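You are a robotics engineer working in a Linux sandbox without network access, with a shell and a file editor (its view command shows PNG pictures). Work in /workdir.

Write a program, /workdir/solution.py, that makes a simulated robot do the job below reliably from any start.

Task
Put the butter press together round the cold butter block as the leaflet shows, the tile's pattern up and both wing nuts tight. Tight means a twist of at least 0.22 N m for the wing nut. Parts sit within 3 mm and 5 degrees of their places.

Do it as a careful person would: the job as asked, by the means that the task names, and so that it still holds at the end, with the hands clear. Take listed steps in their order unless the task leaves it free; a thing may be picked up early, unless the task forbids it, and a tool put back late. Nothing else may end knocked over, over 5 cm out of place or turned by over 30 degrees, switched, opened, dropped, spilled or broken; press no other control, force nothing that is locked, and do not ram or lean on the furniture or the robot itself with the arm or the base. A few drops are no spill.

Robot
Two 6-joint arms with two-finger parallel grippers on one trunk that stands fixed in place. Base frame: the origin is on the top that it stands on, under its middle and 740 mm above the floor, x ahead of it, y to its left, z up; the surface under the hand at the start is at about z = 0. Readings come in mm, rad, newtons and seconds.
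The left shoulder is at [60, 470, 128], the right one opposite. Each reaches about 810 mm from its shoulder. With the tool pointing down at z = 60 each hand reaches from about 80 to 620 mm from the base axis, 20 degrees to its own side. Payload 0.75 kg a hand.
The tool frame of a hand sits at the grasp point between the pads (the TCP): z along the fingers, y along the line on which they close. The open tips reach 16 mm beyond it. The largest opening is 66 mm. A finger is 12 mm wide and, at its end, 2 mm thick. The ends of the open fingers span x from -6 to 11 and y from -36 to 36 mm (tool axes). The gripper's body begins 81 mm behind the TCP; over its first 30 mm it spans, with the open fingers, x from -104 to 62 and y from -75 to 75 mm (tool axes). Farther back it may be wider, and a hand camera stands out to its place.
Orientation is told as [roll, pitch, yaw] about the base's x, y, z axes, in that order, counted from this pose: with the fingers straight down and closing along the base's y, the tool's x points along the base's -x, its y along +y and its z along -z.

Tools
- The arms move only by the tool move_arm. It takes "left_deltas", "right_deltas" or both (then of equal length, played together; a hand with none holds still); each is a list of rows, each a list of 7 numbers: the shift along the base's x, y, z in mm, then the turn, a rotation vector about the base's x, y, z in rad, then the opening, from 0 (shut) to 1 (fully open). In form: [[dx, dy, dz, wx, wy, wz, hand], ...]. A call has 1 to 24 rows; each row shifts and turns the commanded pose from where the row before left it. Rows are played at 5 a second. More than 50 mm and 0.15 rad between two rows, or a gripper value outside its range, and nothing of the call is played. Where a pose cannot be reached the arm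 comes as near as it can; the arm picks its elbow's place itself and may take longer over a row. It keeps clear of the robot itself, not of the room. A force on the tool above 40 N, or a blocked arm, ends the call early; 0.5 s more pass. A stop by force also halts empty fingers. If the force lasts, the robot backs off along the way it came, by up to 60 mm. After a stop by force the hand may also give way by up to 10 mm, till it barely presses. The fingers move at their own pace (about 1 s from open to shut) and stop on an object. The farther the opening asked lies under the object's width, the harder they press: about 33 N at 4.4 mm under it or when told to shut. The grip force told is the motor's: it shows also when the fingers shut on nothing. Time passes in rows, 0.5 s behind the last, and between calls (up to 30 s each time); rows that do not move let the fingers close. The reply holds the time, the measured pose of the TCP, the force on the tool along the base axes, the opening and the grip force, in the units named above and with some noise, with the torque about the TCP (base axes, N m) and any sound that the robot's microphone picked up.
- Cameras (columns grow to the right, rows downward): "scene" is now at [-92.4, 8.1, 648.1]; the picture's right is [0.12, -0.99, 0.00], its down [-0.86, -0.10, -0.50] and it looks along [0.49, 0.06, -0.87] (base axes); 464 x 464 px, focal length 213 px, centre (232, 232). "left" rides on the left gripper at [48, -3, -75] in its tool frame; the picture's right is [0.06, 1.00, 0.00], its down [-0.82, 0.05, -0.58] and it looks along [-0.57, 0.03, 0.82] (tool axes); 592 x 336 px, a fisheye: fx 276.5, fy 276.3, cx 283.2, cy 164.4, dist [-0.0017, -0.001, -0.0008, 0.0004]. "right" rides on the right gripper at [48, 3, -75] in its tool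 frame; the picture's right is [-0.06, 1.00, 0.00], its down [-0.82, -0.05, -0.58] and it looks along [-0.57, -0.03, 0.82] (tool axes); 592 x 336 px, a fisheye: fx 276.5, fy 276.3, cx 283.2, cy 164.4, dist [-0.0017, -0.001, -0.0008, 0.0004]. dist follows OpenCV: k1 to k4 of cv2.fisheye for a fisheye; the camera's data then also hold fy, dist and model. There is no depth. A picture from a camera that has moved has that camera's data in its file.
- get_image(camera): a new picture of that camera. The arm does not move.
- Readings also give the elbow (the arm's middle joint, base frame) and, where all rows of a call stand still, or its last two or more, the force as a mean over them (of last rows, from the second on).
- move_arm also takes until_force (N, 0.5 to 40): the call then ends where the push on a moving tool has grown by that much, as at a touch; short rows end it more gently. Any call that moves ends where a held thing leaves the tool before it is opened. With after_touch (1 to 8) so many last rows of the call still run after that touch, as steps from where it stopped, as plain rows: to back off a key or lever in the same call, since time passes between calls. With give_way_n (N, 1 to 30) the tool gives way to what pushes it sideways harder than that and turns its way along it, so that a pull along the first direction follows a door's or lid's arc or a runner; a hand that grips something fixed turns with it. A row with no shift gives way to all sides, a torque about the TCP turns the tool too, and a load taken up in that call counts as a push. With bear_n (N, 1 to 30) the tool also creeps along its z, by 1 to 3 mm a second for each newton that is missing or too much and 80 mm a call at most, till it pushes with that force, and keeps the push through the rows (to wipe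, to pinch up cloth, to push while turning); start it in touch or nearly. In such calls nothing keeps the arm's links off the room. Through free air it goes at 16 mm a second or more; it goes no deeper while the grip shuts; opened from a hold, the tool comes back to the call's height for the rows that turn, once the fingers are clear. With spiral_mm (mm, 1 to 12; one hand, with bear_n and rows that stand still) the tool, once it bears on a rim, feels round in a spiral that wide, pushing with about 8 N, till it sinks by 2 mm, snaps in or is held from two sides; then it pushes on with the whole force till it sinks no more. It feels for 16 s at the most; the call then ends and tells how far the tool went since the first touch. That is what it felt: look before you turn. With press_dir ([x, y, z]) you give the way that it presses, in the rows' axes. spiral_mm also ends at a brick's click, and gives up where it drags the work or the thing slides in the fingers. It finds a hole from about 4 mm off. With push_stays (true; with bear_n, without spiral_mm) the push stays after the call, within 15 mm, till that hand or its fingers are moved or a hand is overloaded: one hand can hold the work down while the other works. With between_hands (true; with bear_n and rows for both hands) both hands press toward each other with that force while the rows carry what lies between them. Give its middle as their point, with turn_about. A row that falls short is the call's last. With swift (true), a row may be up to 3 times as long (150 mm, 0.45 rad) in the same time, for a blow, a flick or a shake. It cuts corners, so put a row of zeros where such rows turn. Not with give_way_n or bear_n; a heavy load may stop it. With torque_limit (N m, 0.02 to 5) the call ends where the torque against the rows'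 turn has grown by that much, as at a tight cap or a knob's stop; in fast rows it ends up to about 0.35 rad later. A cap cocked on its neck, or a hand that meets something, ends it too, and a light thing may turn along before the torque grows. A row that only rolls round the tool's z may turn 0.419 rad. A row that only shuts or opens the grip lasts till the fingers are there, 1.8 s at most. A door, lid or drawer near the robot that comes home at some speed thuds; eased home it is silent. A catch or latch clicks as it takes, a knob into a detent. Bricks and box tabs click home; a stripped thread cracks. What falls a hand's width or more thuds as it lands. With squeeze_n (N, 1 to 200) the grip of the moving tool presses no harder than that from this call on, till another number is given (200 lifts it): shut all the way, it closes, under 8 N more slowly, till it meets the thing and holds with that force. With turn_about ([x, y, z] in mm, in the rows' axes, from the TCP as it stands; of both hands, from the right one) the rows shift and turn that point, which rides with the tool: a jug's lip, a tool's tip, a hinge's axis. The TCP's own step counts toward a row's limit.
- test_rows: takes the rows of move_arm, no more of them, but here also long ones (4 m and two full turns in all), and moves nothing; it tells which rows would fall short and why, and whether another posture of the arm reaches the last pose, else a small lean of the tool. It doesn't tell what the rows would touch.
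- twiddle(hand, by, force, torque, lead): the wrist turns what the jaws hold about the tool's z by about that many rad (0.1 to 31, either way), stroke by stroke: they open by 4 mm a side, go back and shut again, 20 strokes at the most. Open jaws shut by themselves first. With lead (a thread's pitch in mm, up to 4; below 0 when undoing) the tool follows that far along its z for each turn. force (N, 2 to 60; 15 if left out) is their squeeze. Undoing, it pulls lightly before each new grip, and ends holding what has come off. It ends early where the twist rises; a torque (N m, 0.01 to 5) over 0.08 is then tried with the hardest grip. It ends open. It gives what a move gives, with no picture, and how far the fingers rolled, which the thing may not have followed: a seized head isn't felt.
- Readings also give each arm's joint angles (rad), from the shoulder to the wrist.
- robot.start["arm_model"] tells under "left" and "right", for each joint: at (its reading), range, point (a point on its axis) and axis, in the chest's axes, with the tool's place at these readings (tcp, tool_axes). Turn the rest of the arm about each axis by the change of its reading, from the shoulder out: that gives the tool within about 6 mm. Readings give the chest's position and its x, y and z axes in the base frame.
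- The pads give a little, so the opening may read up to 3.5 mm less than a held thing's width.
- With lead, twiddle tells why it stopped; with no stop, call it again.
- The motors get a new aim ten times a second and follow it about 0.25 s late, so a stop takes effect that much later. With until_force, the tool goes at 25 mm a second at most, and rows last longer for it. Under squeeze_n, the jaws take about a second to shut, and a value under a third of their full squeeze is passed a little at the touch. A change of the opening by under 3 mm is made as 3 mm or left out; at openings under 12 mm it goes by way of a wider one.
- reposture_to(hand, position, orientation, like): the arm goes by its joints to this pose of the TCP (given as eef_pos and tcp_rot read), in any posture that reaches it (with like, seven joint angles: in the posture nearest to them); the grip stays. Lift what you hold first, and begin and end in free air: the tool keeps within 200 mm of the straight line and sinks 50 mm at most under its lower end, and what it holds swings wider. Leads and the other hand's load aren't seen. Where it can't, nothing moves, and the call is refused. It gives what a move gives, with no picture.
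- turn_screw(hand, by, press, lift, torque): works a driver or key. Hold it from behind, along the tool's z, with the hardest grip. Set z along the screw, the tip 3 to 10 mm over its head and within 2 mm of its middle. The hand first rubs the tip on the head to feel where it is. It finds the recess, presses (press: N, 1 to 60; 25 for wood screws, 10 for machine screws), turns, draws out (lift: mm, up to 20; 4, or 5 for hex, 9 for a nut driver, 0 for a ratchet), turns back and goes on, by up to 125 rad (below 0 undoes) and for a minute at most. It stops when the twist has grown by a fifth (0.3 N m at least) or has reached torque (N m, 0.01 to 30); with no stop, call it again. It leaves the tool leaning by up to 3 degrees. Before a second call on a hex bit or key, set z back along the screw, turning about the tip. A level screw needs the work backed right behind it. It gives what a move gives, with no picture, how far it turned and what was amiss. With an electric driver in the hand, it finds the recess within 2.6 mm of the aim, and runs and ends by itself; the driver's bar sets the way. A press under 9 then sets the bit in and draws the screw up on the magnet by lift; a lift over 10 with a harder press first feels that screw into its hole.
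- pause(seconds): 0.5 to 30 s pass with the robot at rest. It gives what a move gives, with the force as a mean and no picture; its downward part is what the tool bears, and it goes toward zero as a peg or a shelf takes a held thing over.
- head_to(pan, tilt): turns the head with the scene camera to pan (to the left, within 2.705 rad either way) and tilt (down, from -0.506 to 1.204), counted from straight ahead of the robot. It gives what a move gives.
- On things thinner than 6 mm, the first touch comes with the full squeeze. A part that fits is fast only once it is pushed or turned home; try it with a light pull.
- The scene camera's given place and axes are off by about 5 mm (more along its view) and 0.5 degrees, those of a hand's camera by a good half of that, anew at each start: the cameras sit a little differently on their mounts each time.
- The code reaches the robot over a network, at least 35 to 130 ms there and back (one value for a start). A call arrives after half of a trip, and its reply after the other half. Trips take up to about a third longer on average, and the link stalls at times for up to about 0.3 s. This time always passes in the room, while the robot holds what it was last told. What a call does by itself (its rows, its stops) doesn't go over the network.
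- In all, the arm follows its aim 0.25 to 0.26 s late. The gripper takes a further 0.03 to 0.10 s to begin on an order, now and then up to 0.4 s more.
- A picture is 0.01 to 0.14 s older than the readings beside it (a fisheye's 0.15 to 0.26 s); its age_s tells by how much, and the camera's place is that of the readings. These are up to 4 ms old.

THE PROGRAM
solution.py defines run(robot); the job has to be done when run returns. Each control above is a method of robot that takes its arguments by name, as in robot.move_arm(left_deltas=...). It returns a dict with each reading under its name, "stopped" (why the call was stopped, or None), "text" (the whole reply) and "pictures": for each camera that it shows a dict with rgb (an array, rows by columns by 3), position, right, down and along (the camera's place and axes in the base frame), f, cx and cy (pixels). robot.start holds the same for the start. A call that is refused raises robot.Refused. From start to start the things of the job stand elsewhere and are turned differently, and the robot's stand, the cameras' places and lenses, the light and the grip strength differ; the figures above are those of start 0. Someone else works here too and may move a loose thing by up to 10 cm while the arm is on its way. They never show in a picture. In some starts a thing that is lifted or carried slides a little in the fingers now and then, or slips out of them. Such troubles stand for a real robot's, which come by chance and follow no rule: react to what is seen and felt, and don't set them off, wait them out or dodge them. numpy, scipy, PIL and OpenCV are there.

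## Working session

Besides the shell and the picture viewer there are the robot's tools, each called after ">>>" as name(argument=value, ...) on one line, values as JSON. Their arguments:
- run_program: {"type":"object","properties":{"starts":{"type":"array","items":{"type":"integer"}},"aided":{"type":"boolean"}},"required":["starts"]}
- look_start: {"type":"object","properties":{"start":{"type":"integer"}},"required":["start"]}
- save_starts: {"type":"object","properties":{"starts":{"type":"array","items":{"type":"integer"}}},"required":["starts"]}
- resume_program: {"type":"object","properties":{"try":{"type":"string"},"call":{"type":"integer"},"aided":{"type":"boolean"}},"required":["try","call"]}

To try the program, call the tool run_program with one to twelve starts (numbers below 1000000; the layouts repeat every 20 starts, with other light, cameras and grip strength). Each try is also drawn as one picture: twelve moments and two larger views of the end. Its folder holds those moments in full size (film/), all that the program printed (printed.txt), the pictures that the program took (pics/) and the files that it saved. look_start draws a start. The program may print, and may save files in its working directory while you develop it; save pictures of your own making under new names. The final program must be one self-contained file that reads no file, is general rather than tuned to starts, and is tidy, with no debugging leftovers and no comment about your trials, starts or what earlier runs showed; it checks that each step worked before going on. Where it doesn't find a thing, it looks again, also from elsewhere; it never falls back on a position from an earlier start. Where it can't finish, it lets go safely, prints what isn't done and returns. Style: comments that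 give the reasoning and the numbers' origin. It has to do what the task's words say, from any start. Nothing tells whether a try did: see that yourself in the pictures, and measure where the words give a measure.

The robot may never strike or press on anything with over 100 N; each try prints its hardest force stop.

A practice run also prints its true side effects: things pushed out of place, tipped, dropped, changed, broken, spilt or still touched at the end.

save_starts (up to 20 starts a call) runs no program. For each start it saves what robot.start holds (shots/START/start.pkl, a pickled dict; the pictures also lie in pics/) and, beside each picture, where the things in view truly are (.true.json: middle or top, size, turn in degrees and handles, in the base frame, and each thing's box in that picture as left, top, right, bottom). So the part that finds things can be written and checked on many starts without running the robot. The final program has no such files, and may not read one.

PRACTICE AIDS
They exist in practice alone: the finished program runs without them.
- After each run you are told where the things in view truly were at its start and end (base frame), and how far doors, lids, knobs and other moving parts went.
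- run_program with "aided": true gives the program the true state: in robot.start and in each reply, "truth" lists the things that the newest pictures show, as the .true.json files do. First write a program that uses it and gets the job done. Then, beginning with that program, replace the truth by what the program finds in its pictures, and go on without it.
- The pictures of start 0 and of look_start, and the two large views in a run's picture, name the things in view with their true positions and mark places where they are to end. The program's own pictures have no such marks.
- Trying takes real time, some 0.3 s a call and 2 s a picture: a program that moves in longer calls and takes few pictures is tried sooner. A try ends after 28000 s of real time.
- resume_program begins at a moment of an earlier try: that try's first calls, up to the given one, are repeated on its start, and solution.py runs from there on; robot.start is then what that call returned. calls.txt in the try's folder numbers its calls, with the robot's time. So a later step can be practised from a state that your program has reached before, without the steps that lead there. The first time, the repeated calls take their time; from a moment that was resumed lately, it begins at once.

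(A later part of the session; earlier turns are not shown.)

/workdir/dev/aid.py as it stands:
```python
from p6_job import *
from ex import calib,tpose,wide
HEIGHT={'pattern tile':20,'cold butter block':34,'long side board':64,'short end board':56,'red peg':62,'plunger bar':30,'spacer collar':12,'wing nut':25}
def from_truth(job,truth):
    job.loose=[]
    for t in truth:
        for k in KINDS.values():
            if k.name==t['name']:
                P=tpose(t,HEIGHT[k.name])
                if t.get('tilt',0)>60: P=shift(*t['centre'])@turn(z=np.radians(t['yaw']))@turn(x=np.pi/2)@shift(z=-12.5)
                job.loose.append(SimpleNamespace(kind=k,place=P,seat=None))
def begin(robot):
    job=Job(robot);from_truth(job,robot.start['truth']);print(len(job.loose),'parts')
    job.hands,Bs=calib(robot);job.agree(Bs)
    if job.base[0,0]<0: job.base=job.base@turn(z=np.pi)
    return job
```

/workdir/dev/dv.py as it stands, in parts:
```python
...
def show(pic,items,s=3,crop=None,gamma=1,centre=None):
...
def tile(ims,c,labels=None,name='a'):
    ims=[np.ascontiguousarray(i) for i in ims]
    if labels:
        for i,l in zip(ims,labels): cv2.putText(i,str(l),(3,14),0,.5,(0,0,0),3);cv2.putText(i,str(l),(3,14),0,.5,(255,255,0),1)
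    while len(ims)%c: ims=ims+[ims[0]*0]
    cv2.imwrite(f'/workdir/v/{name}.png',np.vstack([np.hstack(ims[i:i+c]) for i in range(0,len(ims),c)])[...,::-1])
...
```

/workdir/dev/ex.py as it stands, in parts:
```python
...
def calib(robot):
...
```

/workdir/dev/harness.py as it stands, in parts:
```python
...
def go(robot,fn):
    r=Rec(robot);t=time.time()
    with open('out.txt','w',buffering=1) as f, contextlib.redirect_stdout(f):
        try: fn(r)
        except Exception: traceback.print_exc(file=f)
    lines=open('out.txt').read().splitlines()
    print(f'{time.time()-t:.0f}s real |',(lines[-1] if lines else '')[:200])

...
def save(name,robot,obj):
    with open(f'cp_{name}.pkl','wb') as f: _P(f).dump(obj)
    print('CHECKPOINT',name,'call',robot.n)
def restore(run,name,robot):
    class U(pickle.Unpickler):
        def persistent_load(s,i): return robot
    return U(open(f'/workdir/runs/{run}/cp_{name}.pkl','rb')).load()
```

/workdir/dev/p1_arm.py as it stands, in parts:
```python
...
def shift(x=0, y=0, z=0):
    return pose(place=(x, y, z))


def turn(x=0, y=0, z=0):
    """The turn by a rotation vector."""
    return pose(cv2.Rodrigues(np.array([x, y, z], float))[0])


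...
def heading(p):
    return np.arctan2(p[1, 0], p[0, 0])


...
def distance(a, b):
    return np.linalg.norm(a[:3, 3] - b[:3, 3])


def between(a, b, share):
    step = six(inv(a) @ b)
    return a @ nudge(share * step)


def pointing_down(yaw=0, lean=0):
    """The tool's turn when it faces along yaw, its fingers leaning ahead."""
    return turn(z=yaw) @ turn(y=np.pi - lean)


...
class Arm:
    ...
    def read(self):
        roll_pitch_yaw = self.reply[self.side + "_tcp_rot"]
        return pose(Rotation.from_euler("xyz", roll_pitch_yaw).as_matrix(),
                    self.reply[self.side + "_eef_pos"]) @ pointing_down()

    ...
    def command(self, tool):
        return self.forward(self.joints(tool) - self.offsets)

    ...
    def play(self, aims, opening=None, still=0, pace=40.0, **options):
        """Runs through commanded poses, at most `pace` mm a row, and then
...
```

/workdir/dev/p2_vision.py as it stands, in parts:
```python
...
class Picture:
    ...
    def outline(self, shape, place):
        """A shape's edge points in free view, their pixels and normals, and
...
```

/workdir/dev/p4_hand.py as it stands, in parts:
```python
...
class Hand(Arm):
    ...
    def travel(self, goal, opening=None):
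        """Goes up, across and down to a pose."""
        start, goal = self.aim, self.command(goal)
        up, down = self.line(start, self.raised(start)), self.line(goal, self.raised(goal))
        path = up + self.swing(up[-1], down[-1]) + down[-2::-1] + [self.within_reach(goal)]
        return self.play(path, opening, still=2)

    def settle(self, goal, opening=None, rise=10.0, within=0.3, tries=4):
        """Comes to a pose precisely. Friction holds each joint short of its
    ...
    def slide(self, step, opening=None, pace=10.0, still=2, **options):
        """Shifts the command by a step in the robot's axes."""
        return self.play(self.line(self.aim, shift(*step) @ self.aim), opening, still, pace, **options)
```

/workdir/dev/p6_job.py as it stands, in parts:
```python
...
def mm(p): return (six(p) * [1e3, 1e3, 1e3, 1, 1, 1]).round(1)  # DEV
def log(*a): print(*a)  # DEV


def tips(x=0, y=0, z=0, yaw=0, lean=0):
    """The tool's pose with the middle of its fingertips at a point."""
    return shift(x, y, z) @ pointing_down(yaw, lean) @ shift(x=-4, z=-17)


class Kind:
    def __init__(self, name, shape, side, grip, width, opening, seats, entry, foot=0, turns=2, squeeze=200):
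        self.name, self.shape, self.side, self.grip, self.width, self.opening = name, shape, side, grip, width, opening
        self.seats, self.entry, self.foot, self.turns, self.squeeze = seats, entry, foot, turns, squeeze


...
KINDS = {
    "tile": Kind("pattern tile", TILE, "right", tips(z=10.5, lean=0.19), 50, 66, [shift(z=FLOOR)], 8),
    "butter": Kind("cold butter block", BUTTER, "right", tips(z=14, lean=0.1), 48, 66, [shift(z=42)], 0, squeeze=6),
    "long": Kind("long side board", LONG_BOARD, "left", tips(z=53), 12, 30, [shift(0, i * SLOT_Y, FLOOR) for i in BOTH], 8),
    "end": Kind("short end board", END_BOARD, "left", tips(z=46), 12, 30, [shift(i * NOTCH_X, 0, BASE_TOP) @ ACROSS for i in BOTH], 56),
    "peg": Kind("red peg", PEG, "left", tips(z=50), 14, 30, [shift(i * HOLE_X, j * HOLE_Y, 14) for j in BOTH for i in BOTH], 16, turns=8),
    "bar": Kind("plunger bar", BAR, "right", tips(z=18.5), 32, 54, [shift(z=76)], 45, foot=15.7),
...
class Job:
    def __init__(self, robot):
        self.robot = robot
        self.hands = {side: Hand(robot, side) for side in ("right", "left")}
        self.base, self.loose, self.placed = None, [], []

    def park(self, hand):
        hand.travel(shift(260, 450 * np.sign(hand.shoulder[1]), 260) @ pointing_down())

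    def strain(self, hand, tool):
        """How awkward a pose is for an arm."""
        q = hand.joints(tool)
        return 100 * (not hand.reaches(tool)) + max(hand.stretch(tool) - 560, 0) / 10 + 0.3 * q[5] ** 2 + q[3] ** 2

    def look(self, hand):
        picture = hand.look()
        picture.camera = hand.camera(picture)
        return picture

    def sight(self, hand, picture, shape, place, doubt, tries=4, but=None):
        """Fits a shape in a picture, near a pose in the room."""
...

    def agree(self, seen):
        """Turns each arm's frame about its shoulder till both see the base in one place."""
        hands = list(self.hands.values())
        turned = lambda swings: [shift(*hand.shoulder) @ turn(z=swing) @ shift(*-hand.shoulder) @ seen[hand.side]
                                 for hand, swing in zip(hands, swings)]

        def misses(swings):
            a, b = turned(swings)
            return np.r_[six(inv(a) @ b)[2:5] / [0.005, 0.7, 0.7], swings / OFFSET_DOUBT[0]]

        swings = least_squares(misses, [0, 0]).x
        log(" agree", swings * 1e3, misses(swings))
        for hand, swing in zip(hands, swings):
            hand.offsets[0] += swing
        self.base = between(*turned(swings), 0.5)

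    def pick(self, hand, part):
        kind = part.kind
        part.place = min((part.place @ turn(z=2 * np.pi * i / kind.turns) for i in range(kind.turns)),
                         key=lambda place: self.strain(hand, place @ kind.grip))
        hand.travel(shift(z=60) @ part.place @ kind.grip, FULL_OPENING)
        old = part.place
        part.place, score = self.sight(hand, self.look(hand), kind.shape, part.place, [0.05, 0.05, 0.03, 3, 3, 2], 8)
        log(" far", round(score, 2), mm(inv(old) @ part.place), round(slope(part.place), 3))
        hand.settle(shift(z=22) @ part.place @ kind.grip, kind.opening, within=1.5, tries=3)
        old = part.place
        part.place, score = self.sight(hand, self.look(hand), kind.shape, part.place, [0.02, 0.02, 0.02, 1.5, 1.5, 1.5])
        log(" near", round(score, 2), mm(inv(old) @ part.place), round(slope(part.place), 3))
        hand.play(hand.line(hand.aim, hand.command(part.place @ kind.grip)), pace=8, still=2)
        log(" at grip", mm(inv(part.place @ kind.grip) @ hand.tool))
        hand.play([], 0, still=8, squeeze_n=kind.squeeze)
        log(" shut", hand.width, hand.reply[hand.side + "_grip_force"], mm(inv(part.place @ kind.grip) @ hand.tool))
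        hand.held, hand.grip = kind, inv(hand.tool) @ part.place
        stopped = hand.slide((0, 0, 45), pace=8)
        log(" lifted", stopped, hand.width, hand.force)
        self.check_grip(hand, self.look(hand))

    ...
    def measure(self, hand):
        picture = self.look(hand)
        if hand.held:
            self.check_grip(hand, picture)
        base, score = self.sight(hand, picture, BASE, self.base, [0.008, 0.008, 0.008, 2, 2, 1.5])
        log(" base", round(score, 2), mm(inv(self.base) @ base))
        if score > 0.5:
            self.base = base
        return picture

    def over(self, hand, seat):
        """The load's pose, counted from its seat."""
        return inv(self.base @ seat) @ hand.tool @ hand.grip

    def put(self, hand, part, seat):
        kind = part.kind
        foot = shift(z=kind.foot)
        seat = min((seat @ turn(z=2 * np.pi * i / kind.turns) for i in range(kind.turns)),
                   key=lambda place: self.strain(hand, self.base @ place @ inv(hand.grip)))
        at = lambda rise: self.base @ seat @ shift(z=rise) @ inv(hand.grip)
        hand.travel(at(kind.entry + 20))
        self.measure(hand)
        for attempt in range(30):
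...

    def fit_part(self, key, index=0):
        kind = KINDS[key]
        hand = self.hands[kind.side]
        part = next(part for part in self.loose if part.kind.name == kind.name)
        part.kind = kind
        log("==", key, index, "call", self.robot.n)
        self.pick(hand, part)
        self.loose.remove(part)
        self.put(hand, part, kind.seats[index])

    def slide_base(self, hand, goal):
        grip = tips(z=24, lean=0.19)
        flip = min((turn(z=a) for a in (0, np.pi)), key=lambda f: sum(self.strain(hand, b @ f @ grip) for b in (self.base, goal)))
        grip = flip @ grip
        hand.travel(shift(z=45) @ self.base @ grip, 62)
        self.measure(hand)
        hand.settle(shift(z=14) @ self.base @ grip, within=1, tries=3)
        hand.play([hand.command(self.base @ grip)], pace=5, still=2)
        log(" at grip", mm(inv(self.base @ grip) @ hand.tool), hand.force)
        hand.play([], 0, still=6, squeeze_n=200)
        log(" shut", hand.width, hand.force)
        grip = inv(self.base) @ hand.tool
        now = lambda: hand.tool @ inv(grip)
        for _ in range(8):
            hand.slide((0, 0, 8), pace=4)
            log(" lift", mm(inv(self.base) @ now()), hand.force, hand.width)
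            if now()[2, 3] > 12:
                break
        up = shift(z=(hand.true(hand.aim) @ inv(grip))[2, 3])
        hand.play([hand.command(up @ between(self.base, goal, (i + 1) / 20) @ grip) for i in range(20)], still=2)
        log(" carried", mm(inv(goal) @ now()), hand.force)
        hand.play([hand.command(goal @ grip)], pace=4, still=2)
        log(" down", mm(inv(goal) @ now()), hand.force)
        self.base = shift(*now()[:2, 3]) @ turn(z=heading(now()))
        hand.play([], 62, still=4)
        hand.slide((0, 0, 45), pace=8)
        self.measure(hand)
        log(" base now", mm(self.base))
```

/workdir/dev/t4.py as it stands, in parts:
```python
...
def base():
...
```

>>> run_program(starts=[6,11,17], aided=true)

```text
start 6: the program ran to its end; ended at 363 s after 205 calls; force stops 0; side effects: none; picture: runs/016_start6/film.png
truly, at the start (base frame, mm): butter press base middle [321.0, -48.0, 68.0], turned 171.0 degrees; pattern tile middle [243.0, -345.0, 18.0], turned -26.0 degrees; cold butter block middle [259.0, -212.0, 25.0], turned 84.0 degrees; long side board middle [252.0, 317.0, 40.0], turned -97.0 degrees; short end board middle [379.0, 333.0, 36.0], turned -97.0 degrees; spacer collar middle [470.0, -188.0, 14.0], turned 10.0 degrees; long side board middle [310.0, 310.0, 40.0], turned -97.0 degrees; short end board middle [375.0, 207.0, 36.0], turned -97.0 degrees; spacer collar middle [496.0, -343.0, 10.0], turned -25.0 degrees; red peg middle [458.0, 355.0, 39.0], turned 83.0 degrees; red peg middle [454.0, 320.0, 39.0], turned 83.0 degrees; red peg middle [449.0, 284.0, 39.0], turned 83.0 degrees; red peg middle [445.0, 248.0, 39.0], turned 83.0 degrees; plunger bar middle [347.0, -306.0, 23.0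], turned -91.0 degrees; wing nut middle [395.0, -331.0, 17.0], turned 92.0 degrees; wing nut middle [408.0, -226.0, 17.0], turned -72.0 degrees
truly, at the end (base frame, mm): butter press base middle [298.0, -55.0, 68.0], turned 175.0 degrees; pattern tile middle [266.0, -12.0, 40.0], turned -13.0 degrees; cold butter block middle [259.0, -12.0, 67.0], turned -13.0 degrees; long side board middle [252.0, 317.0, 40.0], turned -97.0 degrees; short end board middle [379.0, 333.0, 36.0], turned -97.0 degrees; spacer collar middle [470.0, -188.0, 14.0], turned 10.0 degrees; long side board middle [310.0, 310.0, 40.0], turned -97.0 degrees; short end board middle [375.0, 207.0, 36.0], turned -97.0 degrees; spacer collar middle [496.0, -343.0, 10.0], turned -25.0 degrees; red peg middle [458.0, 355.0, 39.0], turned 83.0 degrees; red peg middle [454.0, 320.0, 39.0], turned 83.0 degrees; red peg middle [449.0, 284.0, 39.0], turned 83.0 degrees; red peg middle [445.0, 248.0, 39.0], turned 83.0 degrees; plunger bar middle [347.0, -306.0, 23.0], turned -91.0 degrees; wing nut middle [395.0, -328.0, 17.0], turned 92.0 degrees; wing nut middle [409.0, -229.0, 17.0], turned -72.0 degrees
310s real | done

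start 11: the program ran to its end; ended at 380 s after 213 calls; force stops 0; side effects: none; picture: runs/016_start11/film.png
truly, at the start (base frame, mm): butter press base middle [311.0, -72.0, 68.0], turned 178.0 degrees; pattern tile middle [259.0, -422.0, 18.0], turned -101.0 degrees; cold butter block middle [228.0, -234.0, 25.0], turned 130.0 degrees; long side board middle [256.0, 346.0, 40.0], turned -97.0 degrees; short end board middle [383.0, 362.0, 36.0], turned -97.0 degrees; spacer collar middle [449.0, -220.0, 14.0], turned 94.0 degrees; long side board middle [314.0, 339.0, 40.0], turned -97.0 degrees; short end board middle [380.0, 236.0, 36.0], turned -97.0 degrees; spacer collar middle [462.0, -355.0, 14.0], turned 36.0 degrees; red peg middle [463.0, 385.0, 39.0], turned 83.0 degrees; red peg middle [458.0, 349.0, 39.0], turned 83.0 degrees; red peg middle [454.0, 313.0, 39.0], turned 83.0 degrees; red peg middle [449.0, 278.0, 39.0], turned 83.0 degrees; plunger bar middle [360.0, -316.0, 23.0], turned -86.0 degrees; wing nut middle [494.0, -433.0, 17.0], turned 29.0 degrees; wing nut middle [516.0, -262.0, 9.0], turned -96.0 degrees
truly, at the end (base frame, mm): butter press base middle [307.0, -79.0, 68.0], turned 180.0 degrees; pattern tile middle [234.0, 26.0, 10.0], turned 177.0 degrees; cold butter block middle [229.0, 1.0, 44.0], turned -8.0 degrees; long side board middle [256.0, 346.0, 40.0], turned -97.0 degrees; short end board middle [383.0, 362.0, 36.0], turned -97.0 degrees; spacer collar middle [449.0, -220.0, 14.0], turned 94.0 degrees; long side board middle [314.0, 339.0, 40.0], turned -97.0 degrees; short end board middle [380.0, 236.0, 36.0], turned -97.0 degrees; spacer collar middle [462.0, -355.0, 14.0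], turned 36.0 degrees; red peg middle [463.0, 385.0, 39.0], turned 83.0 degrees; red peg middle [458.0, 349.0, 39.0], turned 83.0 degrees; red peg middle [454.0, 313.0, 39.0], turned 83.0 degrees; red peg middle [449.0, 278.0, 39.0], turned 83.0 degrees; plunger bar middle [360.0, -316.0, 23.0], turned -86.0 degrees; wing nut middle [497.0, -432.0, 16.0], turned 28.0 degrees; wing nut middle [516.0, -262.0, 9.0], turned -96.0 degrees
323s real | done

start 17: the program ran to its end; ended at 370 s after 209 calls; force stops 0; side effects: bp butter broken; picture: runs/016_start17/film.png
truly, at the start (base frame, mm): butter press base middle [340.0, 10.0, 68.0], turned 167.0 degrees; pattern tile middle [145.0, -294.0, 10.0], turned 1.0 degrees; cold butter block middle [149.0, -202.0, 17.0], turned 146.0 degrees; long side board middle [254.0, 360.0, 40.0], turned -109.0 degrees; short end board middle [382.0, 351.0, 36.0], turned -109.0 degrees; spacer collar middle [481.0, -198.0, 14.0], turned 157.0 degrees; long side board middle [309.0, 342.0, 40.0], turned -109.0 degrees; short end board middle [353.0, 228.0, 36.0], turned -109.0 degrees; red peg middle [464.0, 357.0, 39.0], turned 71.0 degrees; red peg middle [453.0, 323.0, 39.0], turned 71.0 degrees; red peg middle [441.0, 289.0, 39.0], turned 71.0 degrees; red peg middle [430.0, 255.0, 39.0], turned 71.0 degrees; plunger bar middle [316.0, -312.0, 23.0], turned 92.0 degrees; wing nut middle [466.0, -251.0, 17.0], turned 140.0 degrees; wing nut middle [519.0, -385.0, 9.0], turned -39.0 degrees; green parts board middle [339.0, 300.0, 12.0], turned -109.0 degrees
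truly, at the end (base frame, mm): butter press base middle [311.0, 30.0, 68.0], turned 166.0 degrees; pattern tile middle [262.0, -13.0, 40.0], turned -8.0 degrees; cold butter block middle [260.0, -13.0, 67.0], turned -10.0 degrees; long side board middle [254.0, 360.0, 40.0], turned -109.0 degrees; short end board middle [382.0, 351.0, 36.0], turned -109.0 degrees; spacer collar middle [481.0, -198.0, 14.0], turned 157.0 degrees; long side board middle [309.0, 342.0, 40.0], turned -109.0 degrees; short end board middle [353.0, 228.0, 36.0], turned -109.0 degrees; spacer collar middle [520.0, -307.0, 10.0], turned -142.0 degrees; red peg middle [464.0, 357.0, 39.0], turned 71.0 degrees; red peg middle [453.0, 323.0, 39.0], turned 71.0 degrees; red peg middle [441.0, 289.0, 39.0], turned 71.0 degrees; red peg middle [430.0, 255.0, 39.0], turned 71.0 degrees; plunger bar middle [316.0, -312.0, 23.0], turned 92.0 degrees; wing nut middle [466.0, -251.0, 17.0], turned 140.0 degrees; wing nut middle [519.0, -385.0, 9.0], turned -39.0 degrees
306s real | done
```

```bash
cd /workdir; for s in 6 11 17; do echo "-- $s"; grep -e agree -e lift\  -e carried -e 'base now' -e peck -e placed -e CHECK -e shut -e Error runs/016_start$s/out.txt | cut -c1-110 | head -22; done
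```

```text
-- 6
 agree [15.05 -6.35] [-3.59  0.26 -1.97  1.   -0.42]
 shut 55.1 [-0.1 -1.9  3.8]
 lift [-5.9  0.2 -1.  -0.  -0.1  0.1] [ 1.  -1.3 -8.2] 55.1
 lift [-18.6   5.5  -6.2  -1.3  -3.2   0.9] [  0.2   0.4 -11.8] 55.1
 lift [-38.2  12.9  -9.4  -3.   -6.6   2.7] [  1.    0.9 -13.3] 55.1
 lift [-29.4   5.6   0.   -3.3  -3.8  17.9] [ 0.7  0.7 -0.5] 0.0
 carried [ -9.5 -20.4 -50.3  40.4 -10.2  18.9] [  8.1 -13.9   0.1]
 base now [   0.     0.  -224.   271.5  -10.2    0. ]
CHECKPOINT slid call 34
 shut 48.6 25.6 [ 2.9 -4.5  1.6  0.1 -0.   1. ]
 peck [ 1.   1.3 -2.1  0.4  0.7 10. ] [ 4.7 -4.6 -1.6  0.7  1.   7.6] [-0.5  1.2  9.2]
 peck [ 0.1  4.2 -1.2  0.4  0.4 11.2] [3.1 1.1 3.1 0.5 1.  7.6] [ 0.3  3.5 10.8]
 peck [ 3.   3.2  0.3 -0.1  0.3 11.2] [ 4.8 -1.7 -0.6 -0.2  0.3  7.6] [ 0.5 -1.6  6.3]
 peck [ 2.9  2.4 -5.5  0.6  2.5 11.7] [ 4.7 -2.6 -3.5  0.7  2.5  7.7] [-1.9  1.8 10.8]
 peck [ 0.1  4.2  2.7 -0.9  0.4 10.6] [ 3.   1.2  3.  -1.   0.5  7.3] [-0.9  0.3  7.6]
 peck [ 0.2  1.2 -0.6  0.3  0.8 12. ] [ 4.  -1.8  0.9  0.2  2.2  7.7] [0.9 2.3 8.6]
 peck [ 2.2  3.1  0.8  0.1  0.7 11.3] [ 3.1  0.3 -0.4 -0.6  0.5  7.7] [-1.5 -2.   7.5]
 peck [-3.8  0.4 -1.5 -1.  -0.2 10.2] [ 0.1 -1.6 -0.9 -0.7  0.9  7.4] [0.5 3.3 9.8]
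 peck [-1.9 -1.5 -4.1 -0.4 -2.  11.5] [ 1.9 -3.5 -3.6 -0.2 -0.4  7.5] [-1.3 -1.1  9. ]
 peck [ 1.4  6.9  1.5  0.4 -0.   9.8] [7.1 3.  0.4 0.6 0.9 7.5] [0.8 0.3 8.4]
 peck [ 0.  -3.6  1.4  0.4  0.4 12.1] [ 3.9 -7.6  1.9  0.5  1.6  7.5] [-1.3  0.1  8.8]
 peck [-4.8  1.4 -1.7 -0.2 -2.5  9.9] [ 0.1 -1.7  1.  -0.2 -1.6  7.6] [0.5 0.7 6.9]
-- 11
 agree [ 23.84 -29.47] [-4.31  0.08 -2.71  1.59 -1.96]
 shut 55.0 [1.1 2.2 5.9]
 lift [-1.1 -1.9 -0.2  0.1 -0.1 -0. ] [ 5.2  7.1 -6. ] 55.0
 lift [-8.6  3.6 -0.4 -1.2 -1.9  1. ] [ 5.6  8.2 -8. ] 55.0
 lift [-30.4  16.4   3.1  -7.4  -5.5   8.8] [-0.4  0.2 -3.2] 19.5
 lift [-44.7  24.6  -0.8  -8.6  -8.2  11.2] [-0.9 -2.9 -3. ] 0.0
 lift [-53.2  28.2   0.6  -9.3  -9.6  15.6] [-0.1 -0.2 -3.6] 0.0
 carried [-4.5 -8.5 -0.6  3.  -1.  25.8] [-1.2 -7.8 -0.3]
 base now [   0.     0.  -175.6  234.6    2.4    0. ]
CHECKPOINT slid call 35
 shut 48.8 20.9 [-4.8 -1.4 -7.3 -1.8  1.2  1.8]
 peck [-2.6  0.1  2.3  0.1 -0.2 10.6] [  5.7 -11.4   5.7   2.1   1.7   9.8] [1.  0.2 8.7]
 peck [-2.7 -2.   2.1  0.8 -0.9 10.4] [ 5.7 -9.4  2.8  2.5  1.2 10.3] [-0.6  1.6 11.4]
 peck [-0.7  1.   0.6 -0.2 -0.9 11. ] [11.8 -9.8  6.7  2.2  1.3 10.6] [ 4.   9.6 11.3]
 peck [ 4.2 -0.3 -1.7  1.7 -0.2 10.4] [ 15.1 -10.   -1.5   2.6   1.7  10.9] [ 2.5  7.  10.5]
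 peck [ 5.4 -6.3 -3.   0.9  1.6 10.9] [ 17.  -13.    2.    2.5   4.1   9.7] [1.7 1.3 7.2]
 peck [ 1.9  4.3 -0.6  0.3  0.6 12.5] [12.9 -8.4  1.1  2.7  2.4 10.4] [ 2.8  2.  12.6]
 peck [ 1.3 -1.6 -0.8 -0.9 -0.1 12.2] [ 19.3 -12.7   2.5   2.1   3.8  11. ] [2.1 8.6 9.9]
 peck [ 1.6  2.4 -0.8 -0.7  0.9 11.3] [16.8 -7.6  3.9  1.   4.4  9.4] [1.9 2.6 6.3]
 peck [ 0.1  2.2  5.5 -0.2  0.3  9.8] [ 8.7 -3.3  8.   0.7  2.   9.1] [-1.8 -1.   8.8]
 peck [-6.3 -0.3  1.5 -1.3  0.3  9.6] [-0.9 -6.6  2.4 -0.8  1.4  8.8] [-1.6  1.1 11.4]
 peck [ 2.3 -3.8 -4.3  0.4 -0.6 11.6] [ 11.8 -11.5  -0.8   1.9   2.    9.2] [ 0.4 -2.1  8.3]
-- 17
 agree [  9.14 -10.22] [-1.26  0.16 -0.71  0.61 -0.68]
 shut 55.0 [-1.4  1.9  4.7]
 lift [-0.   0.   0.   0.1  0.1  0.1] [ 0.2 -1.2 -6.4] 55.0
 lift [11.4 13.2  7.4 -2.6  3.3  0.5] [  0.   -0.3 -10.6] 55.0
 lift [28.6 33.7 14.8 -6.3  7.3  1.4] [ -2.7   2.6 -13.9] 55.0
 lift [44.  48.1 17.6 -9.5 10.8  2.5] [ -2.8   5.8 -17.9] 55.0
 lift [26.  21.5 12.8 -4.4  4.4 22.8] [ 3.4 -4.6  1.3] 0.0
 carried [ 12.7 -21.2  43.6  33.1  15.2  22.4] [15.8 -8.5 -0.9]
 base now [   0.     0.  -131.8  267.1    4.9    0. ]
CHECKPOINT slid call 38
 shut 48.8 30.5 [ 1.1 -0.2 -9.5  1.3  1.2  0. ]
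 peck [ 0.3  1.4  0.7 -0.4  0.5 12.2] [ 2.4 -1.5 -1.7  0.2  0.9  7.3] [ 0.1  1.  10.1]
 peck [ 3.9  3.8 -2.6  0.   0.7 11.5] [ 0.4 -0.8 -0.1  0.   0.3  7.1] [-0.1 -0.1  9.8]
 peck [ 2.4 -0.4 -0.9  0.7  1.5 11.9] [ 6.6 -5.  -3.1  0.7  1.5  7. ] [ 1.3  3.3 10.1]
 peck [ 2.3 -0.4 -1.1 -0.1  0.8 10.9] [ 2.8 -5.5  0.1 -0.   1.   7.1] [0.  1.9 9.5]
 peck [ 2.3  0.6  0.   0.1  0.8 11.9] [ 3.5 -3.4 -1.6 -0.   0.7  7.2] [-1.1 -1.3  9.1]
 peck [-0.7  2.2 -0.7  1.  -0.8 11.1] [ 1.6 -1.7  0.9  1.  -0.6  7.1] [0.5 2.  9.9]
 peck [ 3.   2.8 -1.9 -0.2 -0.5 12.2] [ 4.3 -1.3 -2.6 -0.  -0.4  7.2] [-0.3 -0.3  9. ]
 peck [-2.6  0.1  0.6 -0.3 -0.2  9.1] [ 1.3 -0.5 -1.  -0.6  0.4  7. ] [2.1 4.4 7.1]
 peck [ 1.8 -2.6  4.4 -0.1 -0.4 11.5] [ 7.3 -8.9  4.1  0.5  0.9 11.2] [-1.7 -0.7 12.2]
 peck [-2.2 -2.8  0.9  0.8  0.3 11.5] [  5.5 -11.    1.9   1.3   1.5  11.2] [-0.9  1.8 12.2]
 peck [-0.4  2.1 -3.1  0.2  0.7 11.2] [ 0.2 -3.1 -1.   0.2 -0.1  7. ] [-1.8  0.9  9.2]
```

```bash
cd /workdir
python3 - <<'E'
import re
s=open('dev/p6_job.py').read()
a=s.index('    def agree(');b=s.index('    def pick(');s=s[:a]+s[b:]
a=s.index('    def put(');b=s.index('    def fit_part(')
s=s[:a]+'''    def feel_in(self, hand, seat, round_):
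        """Presses the load lightly on the rim and sweeps it to and fro till it sinks."""
        kind = hand.held
        height = lambda: self.over(hand, seat)[2, 3] - kind.entry
        force = hand.force
        hand.slide((0, 0, -height() - PRESS), pace=3)
        log(" press", mm(self.over(hand, seat)), hand.force - force)
        for angle in np.pi * np.array([0.5, 0, 0.25, 0.75, 0.5, 0]):
            if height() < -3.2:
                return True
            way = SWEEP * (hand.base @ seat @ turn(z=angle))[:3, 0]
            middle = hand.aim
            hand.play([shift(*way) @ middle, shift(*-way) @ middle, middle], pace=PACE, still=1)
            log(" sweep", mm(self.over(hand, seat)), hand.force - force)
        return height() < -3.2

    def lower(self, hand, seat, till=1.0):
        force = hand.force
        for _ in range(12):
            missing = self.over(hand, seat)[2, 3]
            if missing < till or (hand.force - force)[2] > 8:
                break
            hand.slide((0, 0, -min(missing + 1 - till, 10)), pace=4)
            log(" down", mm(self.over(hand, seat)), hand.force - force)

    def put(self, hand, part, seat):
        kind = part.kind
        seat = min((seat @ turn(z=2 * np.pi * i / kind.turns) for i in range(kind.turns)),
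                   key=lambda place: self.strain(hand, hand.base @ place @ inv(hand.grip)))
        at = lambda rise: hand.base @ seat @ shift(z=rise) @ inv(hand.grip)
        hand.travel(at(kind.clear + 15))
        self.measure(hand)
        for attempt in range(6):
            hand.settle(at(kind.clear), within=1.5, tries=3)
            self.measure(hand)
            hand.settle(at(kind.clear), within=0.8, tries=4)
            if not kind.entry:
                break
            if kind.clear > kind.entry + 10:
                hand.play([hand.command(at(kind.entry + 5))], pace=8, still=2)
                self.measure(hand)
            log(" hover", mm(self.over(hand, seat)))
            if self.feel_in(hand, seat, attempt):
                break
            hand.slide((0, 0, kind.clear - kind.entry + PRESS), still=0)
        else:
            raise RuntimeError("no way in")
        self.lower(hand, seat)
        self.release(hand, part, seat)

    def release(self, hand, part, seat):
        kind = part.kind
        hand.play([], min(kind.width + 6, FULL_OPENING), still=5)
        hand.held = None
        hand.slide((0, 0, 15), pace=4, still=0)
        hand.slide((0, 0, 45), FULL_OPENING, still=4)
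        part.seat = seat
        self.placed.append(part)
        picture = self.measure(hand)
        found, score = self.sight(hand, picture, kind.shape, hand.base @ seat, [0.02, 0.02, 0.02, 1.5, 1.5, 3], but=part)
        log(" placed", round(score, 2), mm(inv(hand.base @ seat) @ found))

'''+s[b:]
a=s.index('    def slide_base(')
s=s[:a]+'''    def drag_base(self, hand, goal):
        grip = tips(z=23, lean=0.19)
        flip = min((turn(z=a) for a in (0, np.pi)), key=lambda f: sum(self.strain(hand, b @ f @ grip) for b in (hand.base, goal)))
        grip = flip @ grip
        hand.travel(shift(z=45) @ hand.base @ grip, 62)
        self.measure(hand)
        hand.settle(shift(z=14) @ hand.base @ grip, within=1, tries=3)
        hand.play([hand.command(shift(z=-1.5) @ hand.base @ grip)], pace=5, still=2)
        log(" at grip", mm(inv(hand.base @ grip) @ hand.tool), hand.force)
        hand.play([], 0, still=6, squeeze_n=200)
        log(" shut", hand.width, hand.force)
        hand.aim = hand.read()
        start, grip = hand.base, inv(hand.base) @ hand.tool
        count = int(max(distance(start, goal) / 12, abs(heading(inv(start) @ goal)) / 0.09)) + 1
        lead = np.zeros(4)
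        for step in range(count + 3):
            wanted = between(start, goal, min(1, (step + 1) / count))
            lead[2] += np.clip(0.4 * (hand.force[2] + 5), -3, 4)
            hand.play([hand.command(shift(*lead[:3]) @ wanted @ turn(z=lead[3]) @ grip)], pace=8, still=1)
            now = hand.tool @ inv(grip)
            lead += 0.6 * np.r_[wanted[:2, 3] - now[:2, 3], 0, heading(inv(now) @ wanted)]
            log(" drag", mm(inv(wanted) @ now), lead, hand.force, hand.width)
            if hand.width < 50:
                break
        hand.base = flat(now)
        hand.play([hand.command(shift(z=3) @ hand.base @ grip)], pace=10, still=2)
        hand.play([], 62, still=4)
        hand.slide((0, 0, 60), FULL_OPENING, pace=8)
        hand.base, score = self.sight(hand, self.look(hand), BASE, hand.base, [0.01, 0.01, 0.04, 5, 5, 1.5])
        log(" base now", round(score, 2), mm(hand.base), mm(inv(flat(now)) @ hand.base))
        assert score > 0.6
'''
s=s.replace('self.base, self.loose, self.placed = None, [], []','self.loose, self.placed = [], []').replace('self.base','hand.base')
s=s.replace('''def tips(''','''PRESS, SWEEP, PACE = 5.0, 5.0, 2.0


def flat(p):
    return shift(*p[:2, 3]) @ turn(z=heading(p))


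def tips(''')
s=s.replace("squeeze=200):","squeeze=200, clear=None):").replace("        self.seats, self.entry,","        self.clear = clear or entry + 5\n        self.seats, self.entry,").replace("squeeze=6)","squeeze=8)").replace("for i in BOTH], 8),","for i in BOTH], 8, clear=60),").replace("16, turns=8)","16, turns=8, clear=77)")
s=s.replace('''        if score > 0.5:
            hand.base = base
''','''        assert score > 0.45
        hand.base = base
''')
open('dev/p6_job.py','w').write(s)
s=open('dev/aid.py').read()
s=s[:s.index('def begin')]+'''def begin(robot):
    job=Job(robot);from_truth(job,robot.start['truth']);print(len(job.loose),'parts')
    job.hands,Bs=calib(robot)
    for s,h in job.hands.items(): h.base=Bs[s]@turn(z=np.pi*(Bs['right'][0,0]<0))
    R,L=job.hands['right'],job.hands['left'];h,o=(R,L) if R.base[1,3]<0 else (L,R)
    job.drag_base(h,shift(230,0)@turn(z=-.17));job.park(h)
    g=np.sign(o.shoulder[1]);o.travel(shift(200,g*120,230)@pointing_down(-g*1.));o.base,sc=job.sight(o,job.look(o),BASE,h.base,[.01,.01,.03,8,8,2]);print(' other',sc,mm(inv(h.base)@o.base))
    if o is L: job.park(L)
    return job
'''
open('dev/aid.py','w').write(s)
E
cat > solution.py <<'E'
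import sys; sys.path.insert(0,'/workdir/dev')
from aid import *
def main(robot):
    job=begin(robot);R,L=job.hands['right'],job.hands['left']
    harness.save('slid',robot,job)
    job.fit_part('tile');job.fit_part('butter');job.park(R);harness.save('butter',robot,job)
    job.fit_part('long',0);job.fit_part('long',1);harness.save('long',robot,job)
    print('done')
def run(robot): harness.go(robot,main)
E
```

```text
(no output)
```

>>> run_program(starts=[11,17], aided=true)

```text
start 11: the program ran to its end; ended at 510 s after 256 calls; force stops 0; side effects: bp butter broken; bp side1 is still touched; picture: runs/017_start11/film.png
truly, at the start (base frame, mm): butter press base middle [311.0, -72.0, 68.0], turned 178.0 degrees; pattern tile middle [259.0, -422.0, 18.0], turned -101.0 degrees; cold butter block middle [228.0, -234.0, 25.0], turned 130.0 degrees; long side board middle [256.0, 346.0, 40.0], turned -97.0 degrees; short end board middle [383.0, 362.0, 36.0], turned -97.0 degrees; spacer collar middle [449.0, -220.0, 14.0], turned 94.0 degrees; long side board middle [314.0, 339.0, 40.0], turned -97.0 degrees; short end board middle [380.0, 236.0, 36.0], turned -97.0 degrees; spacer collar middle [462.0, -355.0, 14.0], turned 36.0 degrees; red peg middle [463.0, 385.0, 39.0], turned 83.0 degrees; red peg middle [458.0, 349.0, 39.0], turned 83.0 degrees; red peg middle [454.0, 313.0, 39.0], turned 83.0 degrees; red peg middle [449.0, 278.0, 39.0], turned 83.0 degrees; plunger bar middle [360.0, -316.0, 23.0], turned -86.0 degrees; wing nut middle [494.0, -433.0, 17.0], turned 29.0 degrees; wing nut middle [516.0, -262.0, 9.0], turned -96.0 degrees
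truly, at the end (base frame, mm): butter press base middle [261.0, -10.0, 68.0], turned 173.0 degrees; pattern tile middle [261.0, -10.0, 32.0], turned 173.0 degrees; cold butter block middle [258.0, 2.0, 56.0], turned -5.0 degrees; long side board middle [253.0, -43.0, 58.0], turned -6.0 degrees; short end board middle [383.0, 362.0, 36.0], turned -97.0 degrees; spacer collar middle [449.0, -220.0, 14.0], turned 94.0 degrees; long side board middle [262.0, 14.0, 149.0], turned -6.0 degrees; short end board middle [380.0, 236.0, 36.0], turned -97.0 degrees; spacer collar middle [462.0, -355.0, 14.0], turned 36.0 degrees; red peg middle [463.0, 385.0, 39.0], turned 83.0 degrees; red peg middle [458.0, 349.0, 39.0], turned 83.0 degrees; red peg middle [454.0, 313.0, 39.0], turned 83.0 degrees; red peg middle [449.0, 278.0, 39.0], turned 83.0 degrees; plunger bar middle [360.0, -316.0, 23.0], turned -86.0 degrees; wing nut middle [497.0, -432.0, 16.0], turned 28.0 degrees; wing nut middle [516.0, -262.0, 9.0], turned -96.0 degrees
598s real | AssertionError

start 17: the program ran to its end; ended at 413 s after 198 calls; force stops 0; side effects: bp side0 is still touched; picture: runs/017_start17/film.png
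truly, at the start (base frame, mm): butter press base middle [340.0, 10.0, 68.0], turned 167.0 degrees; pattern tile middle [145.0, -294.0, 10.0], turned 1.0 degrees; cold butter block middle [149.0, -202.0, 17.0], turned 146.0 degrees; long side board middle [254.0, 360.0, 40.0], turned -109.0 degrees; short end board middle [382.0, 351.0, 36.0], turned -109.0 degrees; spacer collar middle [481.0, -198.0, 14.0], turned 157.0 degrees; long side board middle [309.0, 342.0, 40.0], turned -109.0 degrees; short end board middle [353.0, 228.0, 36.0], turned -109.0 degrees; red peg middle [464.0, 357.0, 39.0], turned 71.0 degrees; red peg middle [453.0, 323.0, 39.0], turned 71.0 degrees; red peg middle [441.0, 289.0, 39.0], turned 71.0 degrees; red peg middle [430.0, 255.0, 39.0], turned 71.0 degrees; plunger bar middle [316.0, -312.0, 23.0], turned 92.0 degrees; wing nut middle [466.0, -251.0, 17.0], turned 140.0 degrees; wing nut middle [519.0, -385.0, 9.0], turned -39.0 degrees; green parts board middle [339.0, 300.0, 12.0], turned -109.0 degrees
truly, at the end (base frame, mm): butter press base middle [240.0, -7.0, 68.0], turned 170.0 degrees; pattern tile middle [239.0, -7.0, 32.0], turned -10.0 degrees; cold butter block middle [240.0, -5.0, 59.0], turned -9.0 degrees; long side board middle [243.0, -37.0, 113.0], turned -10.0 degrees; short end board middle [382.0, 351.0, 36.0], turned -109.0 degrees; spacer collar middle [481.0, -198.0, 14.0], turned 157.0 degrees; long side board middle [309.0, 342.0, 40.0], turned -109.0 degrees; short end board middle [353.0, 228.0, 36.0], turned -109.0 degrees; spacer collar middle [520.0, -307.0, 10.0], turned -142.0 degrees; red peg middle [464.0, 357.0, 39.0], turned 71.0 degrees; red peg middle [453.0, 323.0, 39.0], turned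 71.0 degrees; red peg middle [441.0, 289.0, 39.0], turned 71.0 degrees; red peg middle [430.0, 255.0, 39.0], turned 71.0 degrees; plunger bar middle [316.0, -312.0, 23.0], turned 92.0 degrees; wing nut middle [466.0, -251.0, 17.0], turned 140.0 degrees; wing nut middle [519.0, -385.0, 9.0], turned -39.0 degrees
487s real | RuntimeError: no way in
```

```bash
cd /workdir; grep -e drag runs/017_start11/out.txt | cut -c1-120; for s in 11 17; do echo "-- $s"; grep -e other -e 'base now' -e hover -e press -e sweep -e down -e placed -e CHECK -e Error runs/017_start$s/out.txt | cut -c1-90 | head -30; done
```

```text
 drag [ -9.4 -10.6  -2.4   7.7  -7.    0.6] [-4.48  4.36  3.88  0.  ] [ 2.8 -4.5 -0.6] 55.2
 drag [-25.  -12.2 -20.4  15.5 -14.2   1.2] [-13.34  13.32   5.64   0.01] [  4.2 -10.9   1. ] 55.8
 drag [-47.8 -12.8 -37.3  19.7 -17.1   2. ] [-24.42  24.32   8.04   0.04] [  3.8 -20.9   3.1] 55.9
 drag [-63.1 -14.  -31.9  13.1  -8.9   2.7] [-31.83  30.31  11.28   0.06] [  5.1 -20.5   0.7] 55.6
 drag [-51.2 -12.3 -25.5   3.2   0.1   2.3] [-33.75  30.43  13.56   0.07] [  5.5 -14.1  -0.7] 55.5
 drag [-46.9 -12.6  -1.6   1.1   2.2   2.6] [-34.57  29.21  15.28   0.07] [  5.8 -13.9  -4.5] 55.5
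 drag [-44.1 -20.1   6.1  -0.7   2.1   3.5] [-34.35  27.91  15.48   0.07] [  7.  -15.7  -3. ] 55.5
 drag [-50.  -21.    8.6  -2.5   1.6   4.3] [-32.98  26.76  16.28   0.06] [  5.8 -16.9  -2.9] 55.6
 drag [-52.3 -22.4  12.5  -0.1   0.3   5. ] [-32.98  26.58  17.12   0.06] [  5.4 -17.2   0. ] 55.6
 drag [-53.  -22.    6.9  -1.8   2.1   5.4] [-32.1   25.16  19.12   0.05] [  5.9 -15.2  -4.2] 55.6
 drag [-53.1 -21.9   6.   -2.2   2.3   5.7] [-31.04  23.56  19.44   0.05] [  6.1 -13.   -2.6] 55.5
 drag [-53.1 -21.9   6.1  -2.2   2.4   5.7] [-29.98  21.9   20.4    0.05] [  7.2 -10.1  -2.3] 55.5
-- 11
 base now 0.79 [  2.1   1.5 -94.4 250.7  -3.    1.3] [ 1.9  1.7 69.  23.1 -2.   1.3]
 other 0.8645145259172691 [ -1.7  -1.8 -26.9   1.7 -13.5  -1.4]
CHECKPOINT slid call 46
 hover [ 0.9  3.7  0.5  1.1  0.  12.2]
 press [ 0.3 -0.5 -1.8  0.2 -0.3  5. ] [0.5 1.5 0.4]
 sweep [ 4.9 -4.1 -0.  -0.2 -0.8  0.1] [-0.7 -3.2 -5. ]
 placed 0.9 [ 9.4 -8.1  1.9 -0.1 -0.  -0.4]
 down [-0.8  5.5  6.1 -1.7  1.   0.2] [1.6 1.3 0.5]
 placed 0.94 [-4.8  3.5 14.2 -5.2  0.   1.6]
CHECKPOINT butter call 99
 hover [ 1.5 20.   4.4 -1.2  2.  14.4]
 press [-6.7 15.5  8.2 -0.7  1.2  7.3] [-1.6  2.3  1.5]
 sweep [-8.7 13.6 10.5 -0.6  1.9  7.4] [-2.   2.5  0.8]
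 sweep [-13.1  10.7  10.1   0.7   3.8   7.8] [-6.  13.2 -4.7]
 sweep [-20.2   6.2  11.2   0.5   1.2  13.5] [-3.2  7.5  0.4]
 sweep [-13.   10.8   9.3   0.4   1.4   9.4] [-1.4  5.1 -0.6]
 sweep [-9.  11.6  8.5  0.2  2.2  7.8] [-1.5  4.5 -1.4]
 sweep [-10.   10.6  11.9   0.4   3.5   7.7] [-5.1 15.4 -4.4]
 hover [-37.   19.    0.8  -0.5  -0.3  14. ]
 press [-44.2  16.4   0.6  -0.4  -0.9   6.8] [-1.5  2.7  1. ]
 sweep [-42.4  14.3   0.7   0.9  -0.5   5.6] [0.  3.2 1.4]
 sweep [-43.4  13.2   3.8   1.7   1.    6.6] [-7.  17.1 -4.8]
 sweep [-49.6   9.6   5.3   2.6  -0.6  10.7] [-1.9  6.7  1.2]
 sweep [-43.4  12.2   5.7   2.5  -0.3   5.2] [-1.   1.1  2.2]
 sweep [-48.5  11.5   4.5   2.5  -0.4   9. ] [-2.6  6.9  0.5]
 sweep [-43.4  12.2   7.    1.8   1.1   5.7] [-5.8 14.  -2.6]
 hover [-14.6  54.9   5.2  -2.7   2.6  14.9]
 press [-21.8  52.3   8.   -2.2   1.7   7.9] [1.2 0.  3. ]
 sweep [-21.9  52.3   3.9  -1.9   1.5   7.9] [-0.9 -1.2  3.5]
 sweep [-27.   50.6   8.4  -1.6   3.1  10.2] [-6.4 17.6 -3.5]
-- 17
 base now 0.82 [  -2.4    0.4 -168.1  237.1   -6.2    0.7] [-2.4  0.1 11.3 15.1 -0.5  0.7]
 other 0.8300342825782601 [ 0.2 -3.2  8.6 -2.3  4.4 -1.1]
CHECKPOINT slid call 46
 hover [-1.4  0.   1.4  0.4  0.4 13.2]
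 press [ 2.9 -3.8  3.2  0.5  1.2  7.6] [-2.1 -0.7  9.1]
 sweep [-1.3 -4.4 -0.7 -0.4 -0.7  0.4] [-0.6 -3.9 -2.5]
 placed 0.92 [ 0.4 -8.8  0.7 -0.  -0.5 -0.4]
 down [-0.6 -1.6 -1.   0.5 -0.1  0.8] [-0.1  0.4  0.7]
 placed 0.96 [ 2.4  3.3 20.5 -1.6  0.6  1.7]
CHECKPOINT butter call 96
 hover [-8.4  4.4 -1.5 -0.4  1.1 18.4]
 press [-19.3  -0.8  -1.   -0.7   0.8  11.6] [-0.1  2.7  7. ]
 sweep [-22.2  -4.8  -3.1   0.7   0.4  11.8] [0.8 2.1 7.1]
 sweep [-25.2  -7.9  -3.2   0.9   1.3  11.9] [-3.8 14.7  0.4]
 sweep [-20.2  -5.8  -3.1   0.6   1.6  11.8] [-2.9 10.5  3.3]
 sweep [-18.3  -2.7  -7.   -0.3  -0.7   7.5] [0.4 0.4 5.9]
 sweep [-17.3  -2.7  -7.    0.2  -0.1   7.6] [-0.4  0.5  5.9]
 sweep [-21.3  -3.7  -5.1   0.6   0.6   7.7] [-2.7 10.  -1.9]
 hover [-4.2  8.2 -6.9 -1.4  3.2 13.4]
 press [-20.    0.9  -7.9  -0.9   1.8  13.3] [-3.2  3.4  5.8]
 sweep [-24.   -0.1  -9.8   0.    0.4  13.1] [-1.9  3.3  6.1]
 sweep [-27.   -3.2  -9.9  -0.    1.2  13. ] [-5.8 14.8 -1.6]
 sweep [-22.   -0.  -11.8  -0.2   1.4  13. ] [-3.4  8.9  1.8]
 sweep [-27.   -2.1  -9.8   1.2   0.3  13.1] [-0.2  1.6  4.8]
 sweep [-24.1   1.  -10.8   1.    0.8  12.7] [-1.5  2.4  3.6]
 sweep [-24.   -1.  -10.9   0.7   2.2  12.4] [-6.2 18.5 -3.2]
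 hover [  0.1 -42.8  -8.7   2.9   2.4  11.3]
 press [ -7.9 -45.9  -7.7   4.1   1.5  10.5] [-1.   2.5  4.1]
 sweep [-14.9 -48.   -7.6   4.9   0.7  10. ] [0.3 1.9 3.9]
 sweep [-12.9 -47.   -8.7   2.3   1.9   6.9] [-5.3 13.1 -4.1]
```

```bash
cd /workdir; cat >> dev/aid.py <<'E'
import p6_job
def overlay(job,hand,picture,name):
    from dv import show
    items=[(BASE,inv(picture.camera)@hand.base)]
    im=show(picture,items,s=2)
    if hand.held:
        o=picture.others;picture.others=[];u=picture.outline(hand.held.shape,inv(hand.mount)@hand.grip)[1];picture.others=o
        for a in u: cv2.circle(im,tuple((np.array(im.shape[1::-1])-1-((a+.5)*2-.5)).round().astype(int)),1,(255,0,255),-1)
    cv2.imwrite(f'{name}.jpg',im[...,::-1])
_m=Job.measure
def measure(job,hand,*a,**k):
    p=_m(job,hand,*a,**k);overlay(job,hand,p,f'm_{job.robot.n:04d}');return p
Job.measure=measure
def observer(job,side='right',dist=130,z=70,along=0,lean=.75):
    o=job.hands[side];g=np.sign(o.shoulder[1]);o.travel(flat(o.base)@shift(along,g*dist,z)@pointing_down(-g*np.pi/2,lean),66)
    def peek():
        d=job.robot.get_image(camera=side)['pictures'][side];cv2.imwrite(f'o_{job.robot.n:04d}.jpg',d['rgb'][::-1,::-1,::-1],[1,95]);print('  peek',job.robot.n)
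    return peek
E
cat > dev/mv.py <<'E'
"""python3 dev/mv.py run glob cols scale [x0 y0 x1 y1]: tiles saved debug pictures"""
from dv import *
fs=sorted(f for g in sys.argv[2].split(',') for f in glob.glob(f'/workdir/runs/{sys.argv[1]}/{g}.jpg'));s=float(sys.argv[4]);c=[int(a) for a in sys.argv[5:]]
ims=[cv2.imread(f)[...,::-1] for f in fs];ims=[cv2.resize(i,(1184,672),interpolation=cv2.INTER_CUBIC) for i in ims]
if c: ims=[i[c[1]:c[3],c[0]:c[2]] for i in ims]
tile([cv2.resize(i,None,fx=s,fy=s,interpolation=cv2.INTER_AREA if s<1 else cv2.INTER_CUBIC) for i in ims],int(sys.argv[3]),[os.path.basename(f)[:-4] for f in fs])
E
cat > solution.py <<'E'
import sys; sys.path.insert(0,'/workdir/dev')
from aid import *
def main(robot):
    job=harness.restore('017_start17','butter',robot);R,L=job.hands['right'],job.hands['left']
    peek=observer(job,dist=190,z=60)
    kind=KINDS['long'];part=next(p for p in job.loose if p.kind.name==kind.name);part.kind=kind
    job.pick(L,part);job.loose.remove(part);hand=L
    seat=min((kind.seats[0]@turn(z=a) for a in (0,np.pi)),key=lambda place: job.strain(hand, hand.base @ place @ inv(hand.grip)))
    at = lambda rise: hand.base @ seat @ shift(z=rise) @ inv(hand.grip)
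    hand.travel(at(75));job.measure(hand);hand.settle(at(60),within=1.5,tries=3);job.measure(hand);hand.settle(at(60),within=.8);peek()
    harness.save('board',robot,(job,part,seat));print(mm(job.over(hand,seat)),hand.force)
    for z in (45,30,20,13,8,3):
        hand.play([hand.command(at(z))],pace=8,still=2);print(z,mm(job.over(hand,seat)),hand.force)
        if z in (30,13,3): peek();job.measure(hand)
    print('done')
def run(robot): harness.go(robot,main)
E
```

```text
(no output)
```

>>> resume_program(try="017_start17", call=96)

```text
start 17: the program ran to its end; ended at 240 s after 33 calls; force stops 0; side effects: bp side0 is still touched; picture: runs/018_start17/film.png
truly, at the start (base frame, mm): butter press base middle [340.0, 10.0, 68.0], turned 167.0 degrees; pattern tile middle [145.0, -294.0, 10.0], turned 1.0 degrees; cold butter block middle [149.0, -202.0, 17.0], turned 146.0 degrees; long side board middle [254.0, 360.0, 40.0], turned -109.0 degrees; short end board middle [382.0, 351.0, 36.0], turned -109.0 degrees; spacer collar middle [481.0, -198.0, 14.0], turned 157.0 degrees; long side board middle [309.0, 342.0, 40.0], turned -109.0 degrees; short end board middle [353.0, 228.0, 36.0], turned -109.0 degrees; red peg middle [464.0, 357.0, 39.0], turned 71.0 degrees; red peg middle [453.0, 323.0, 39.0], turned 71.0 degrees; red peg middle [441.0, 289.0, 39.0], turned 71.0 degrees; red peg middle [430.0, 255.0, 39.0], turned 71.0 degrees; plunger bar middle [316.0, -312.0, 23.0], turned 92.0 degrees; wing nut middle [466.0, -251.0, 17.0], turned 140.0 degrees; wing nut middle [519.0, -385.0, 9.0], turned -39.0 degrees; green parts board middle [339.0, 300.0, 12.0], turned -109.0 degrees
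truly, at the end (base frame, mm): butter press base middle [240.0, -8.0, 68.0], turned 170.0 degrees; pattern tile middle [239.0, -7.0, 32.0], turned -10.0 degrees; cold butter block middle [239.0, -7.0, 59.0], turned -9.0 degrees; long side board middle [235.0, -38.0, 70.0], turned -10.0 degrees; short end board middle [382.0, 351.0, 36.0], turned -109.0 degrees; spacer collar middle [481.0, -198.0, 14.0], turned 157.0 degrees; long side board middle [309.0, 342.0, 40.0], turned -109.0 degrees; short end board middle [353.0, 228.0, 36.0], turned -109.0 degrees; red peg middle [464.0, 357.0, 39.0], turned 71.0 degrees; red peg middle [453.0, 323.0, 39.0], turned 71.0 degrees; red peg middle [441.0, 289.0, 39.0], turned 71.0 degrees; red peg middle [430.0, 255.0, 39.0], turned 71.0 degrees; plunger bar middle [316.0, -312.0, 23.0], turned 92.0 degrees; wing nut middle [466.0, -251.0, 17.0], turned 140.0 degrees; green parts board middle [370.0, -322.0, 4.0], turned -90.0 degrees; green parts board middle [339.0, 300.0, 12.0], turned -109.0 degrees
64s real | done
```

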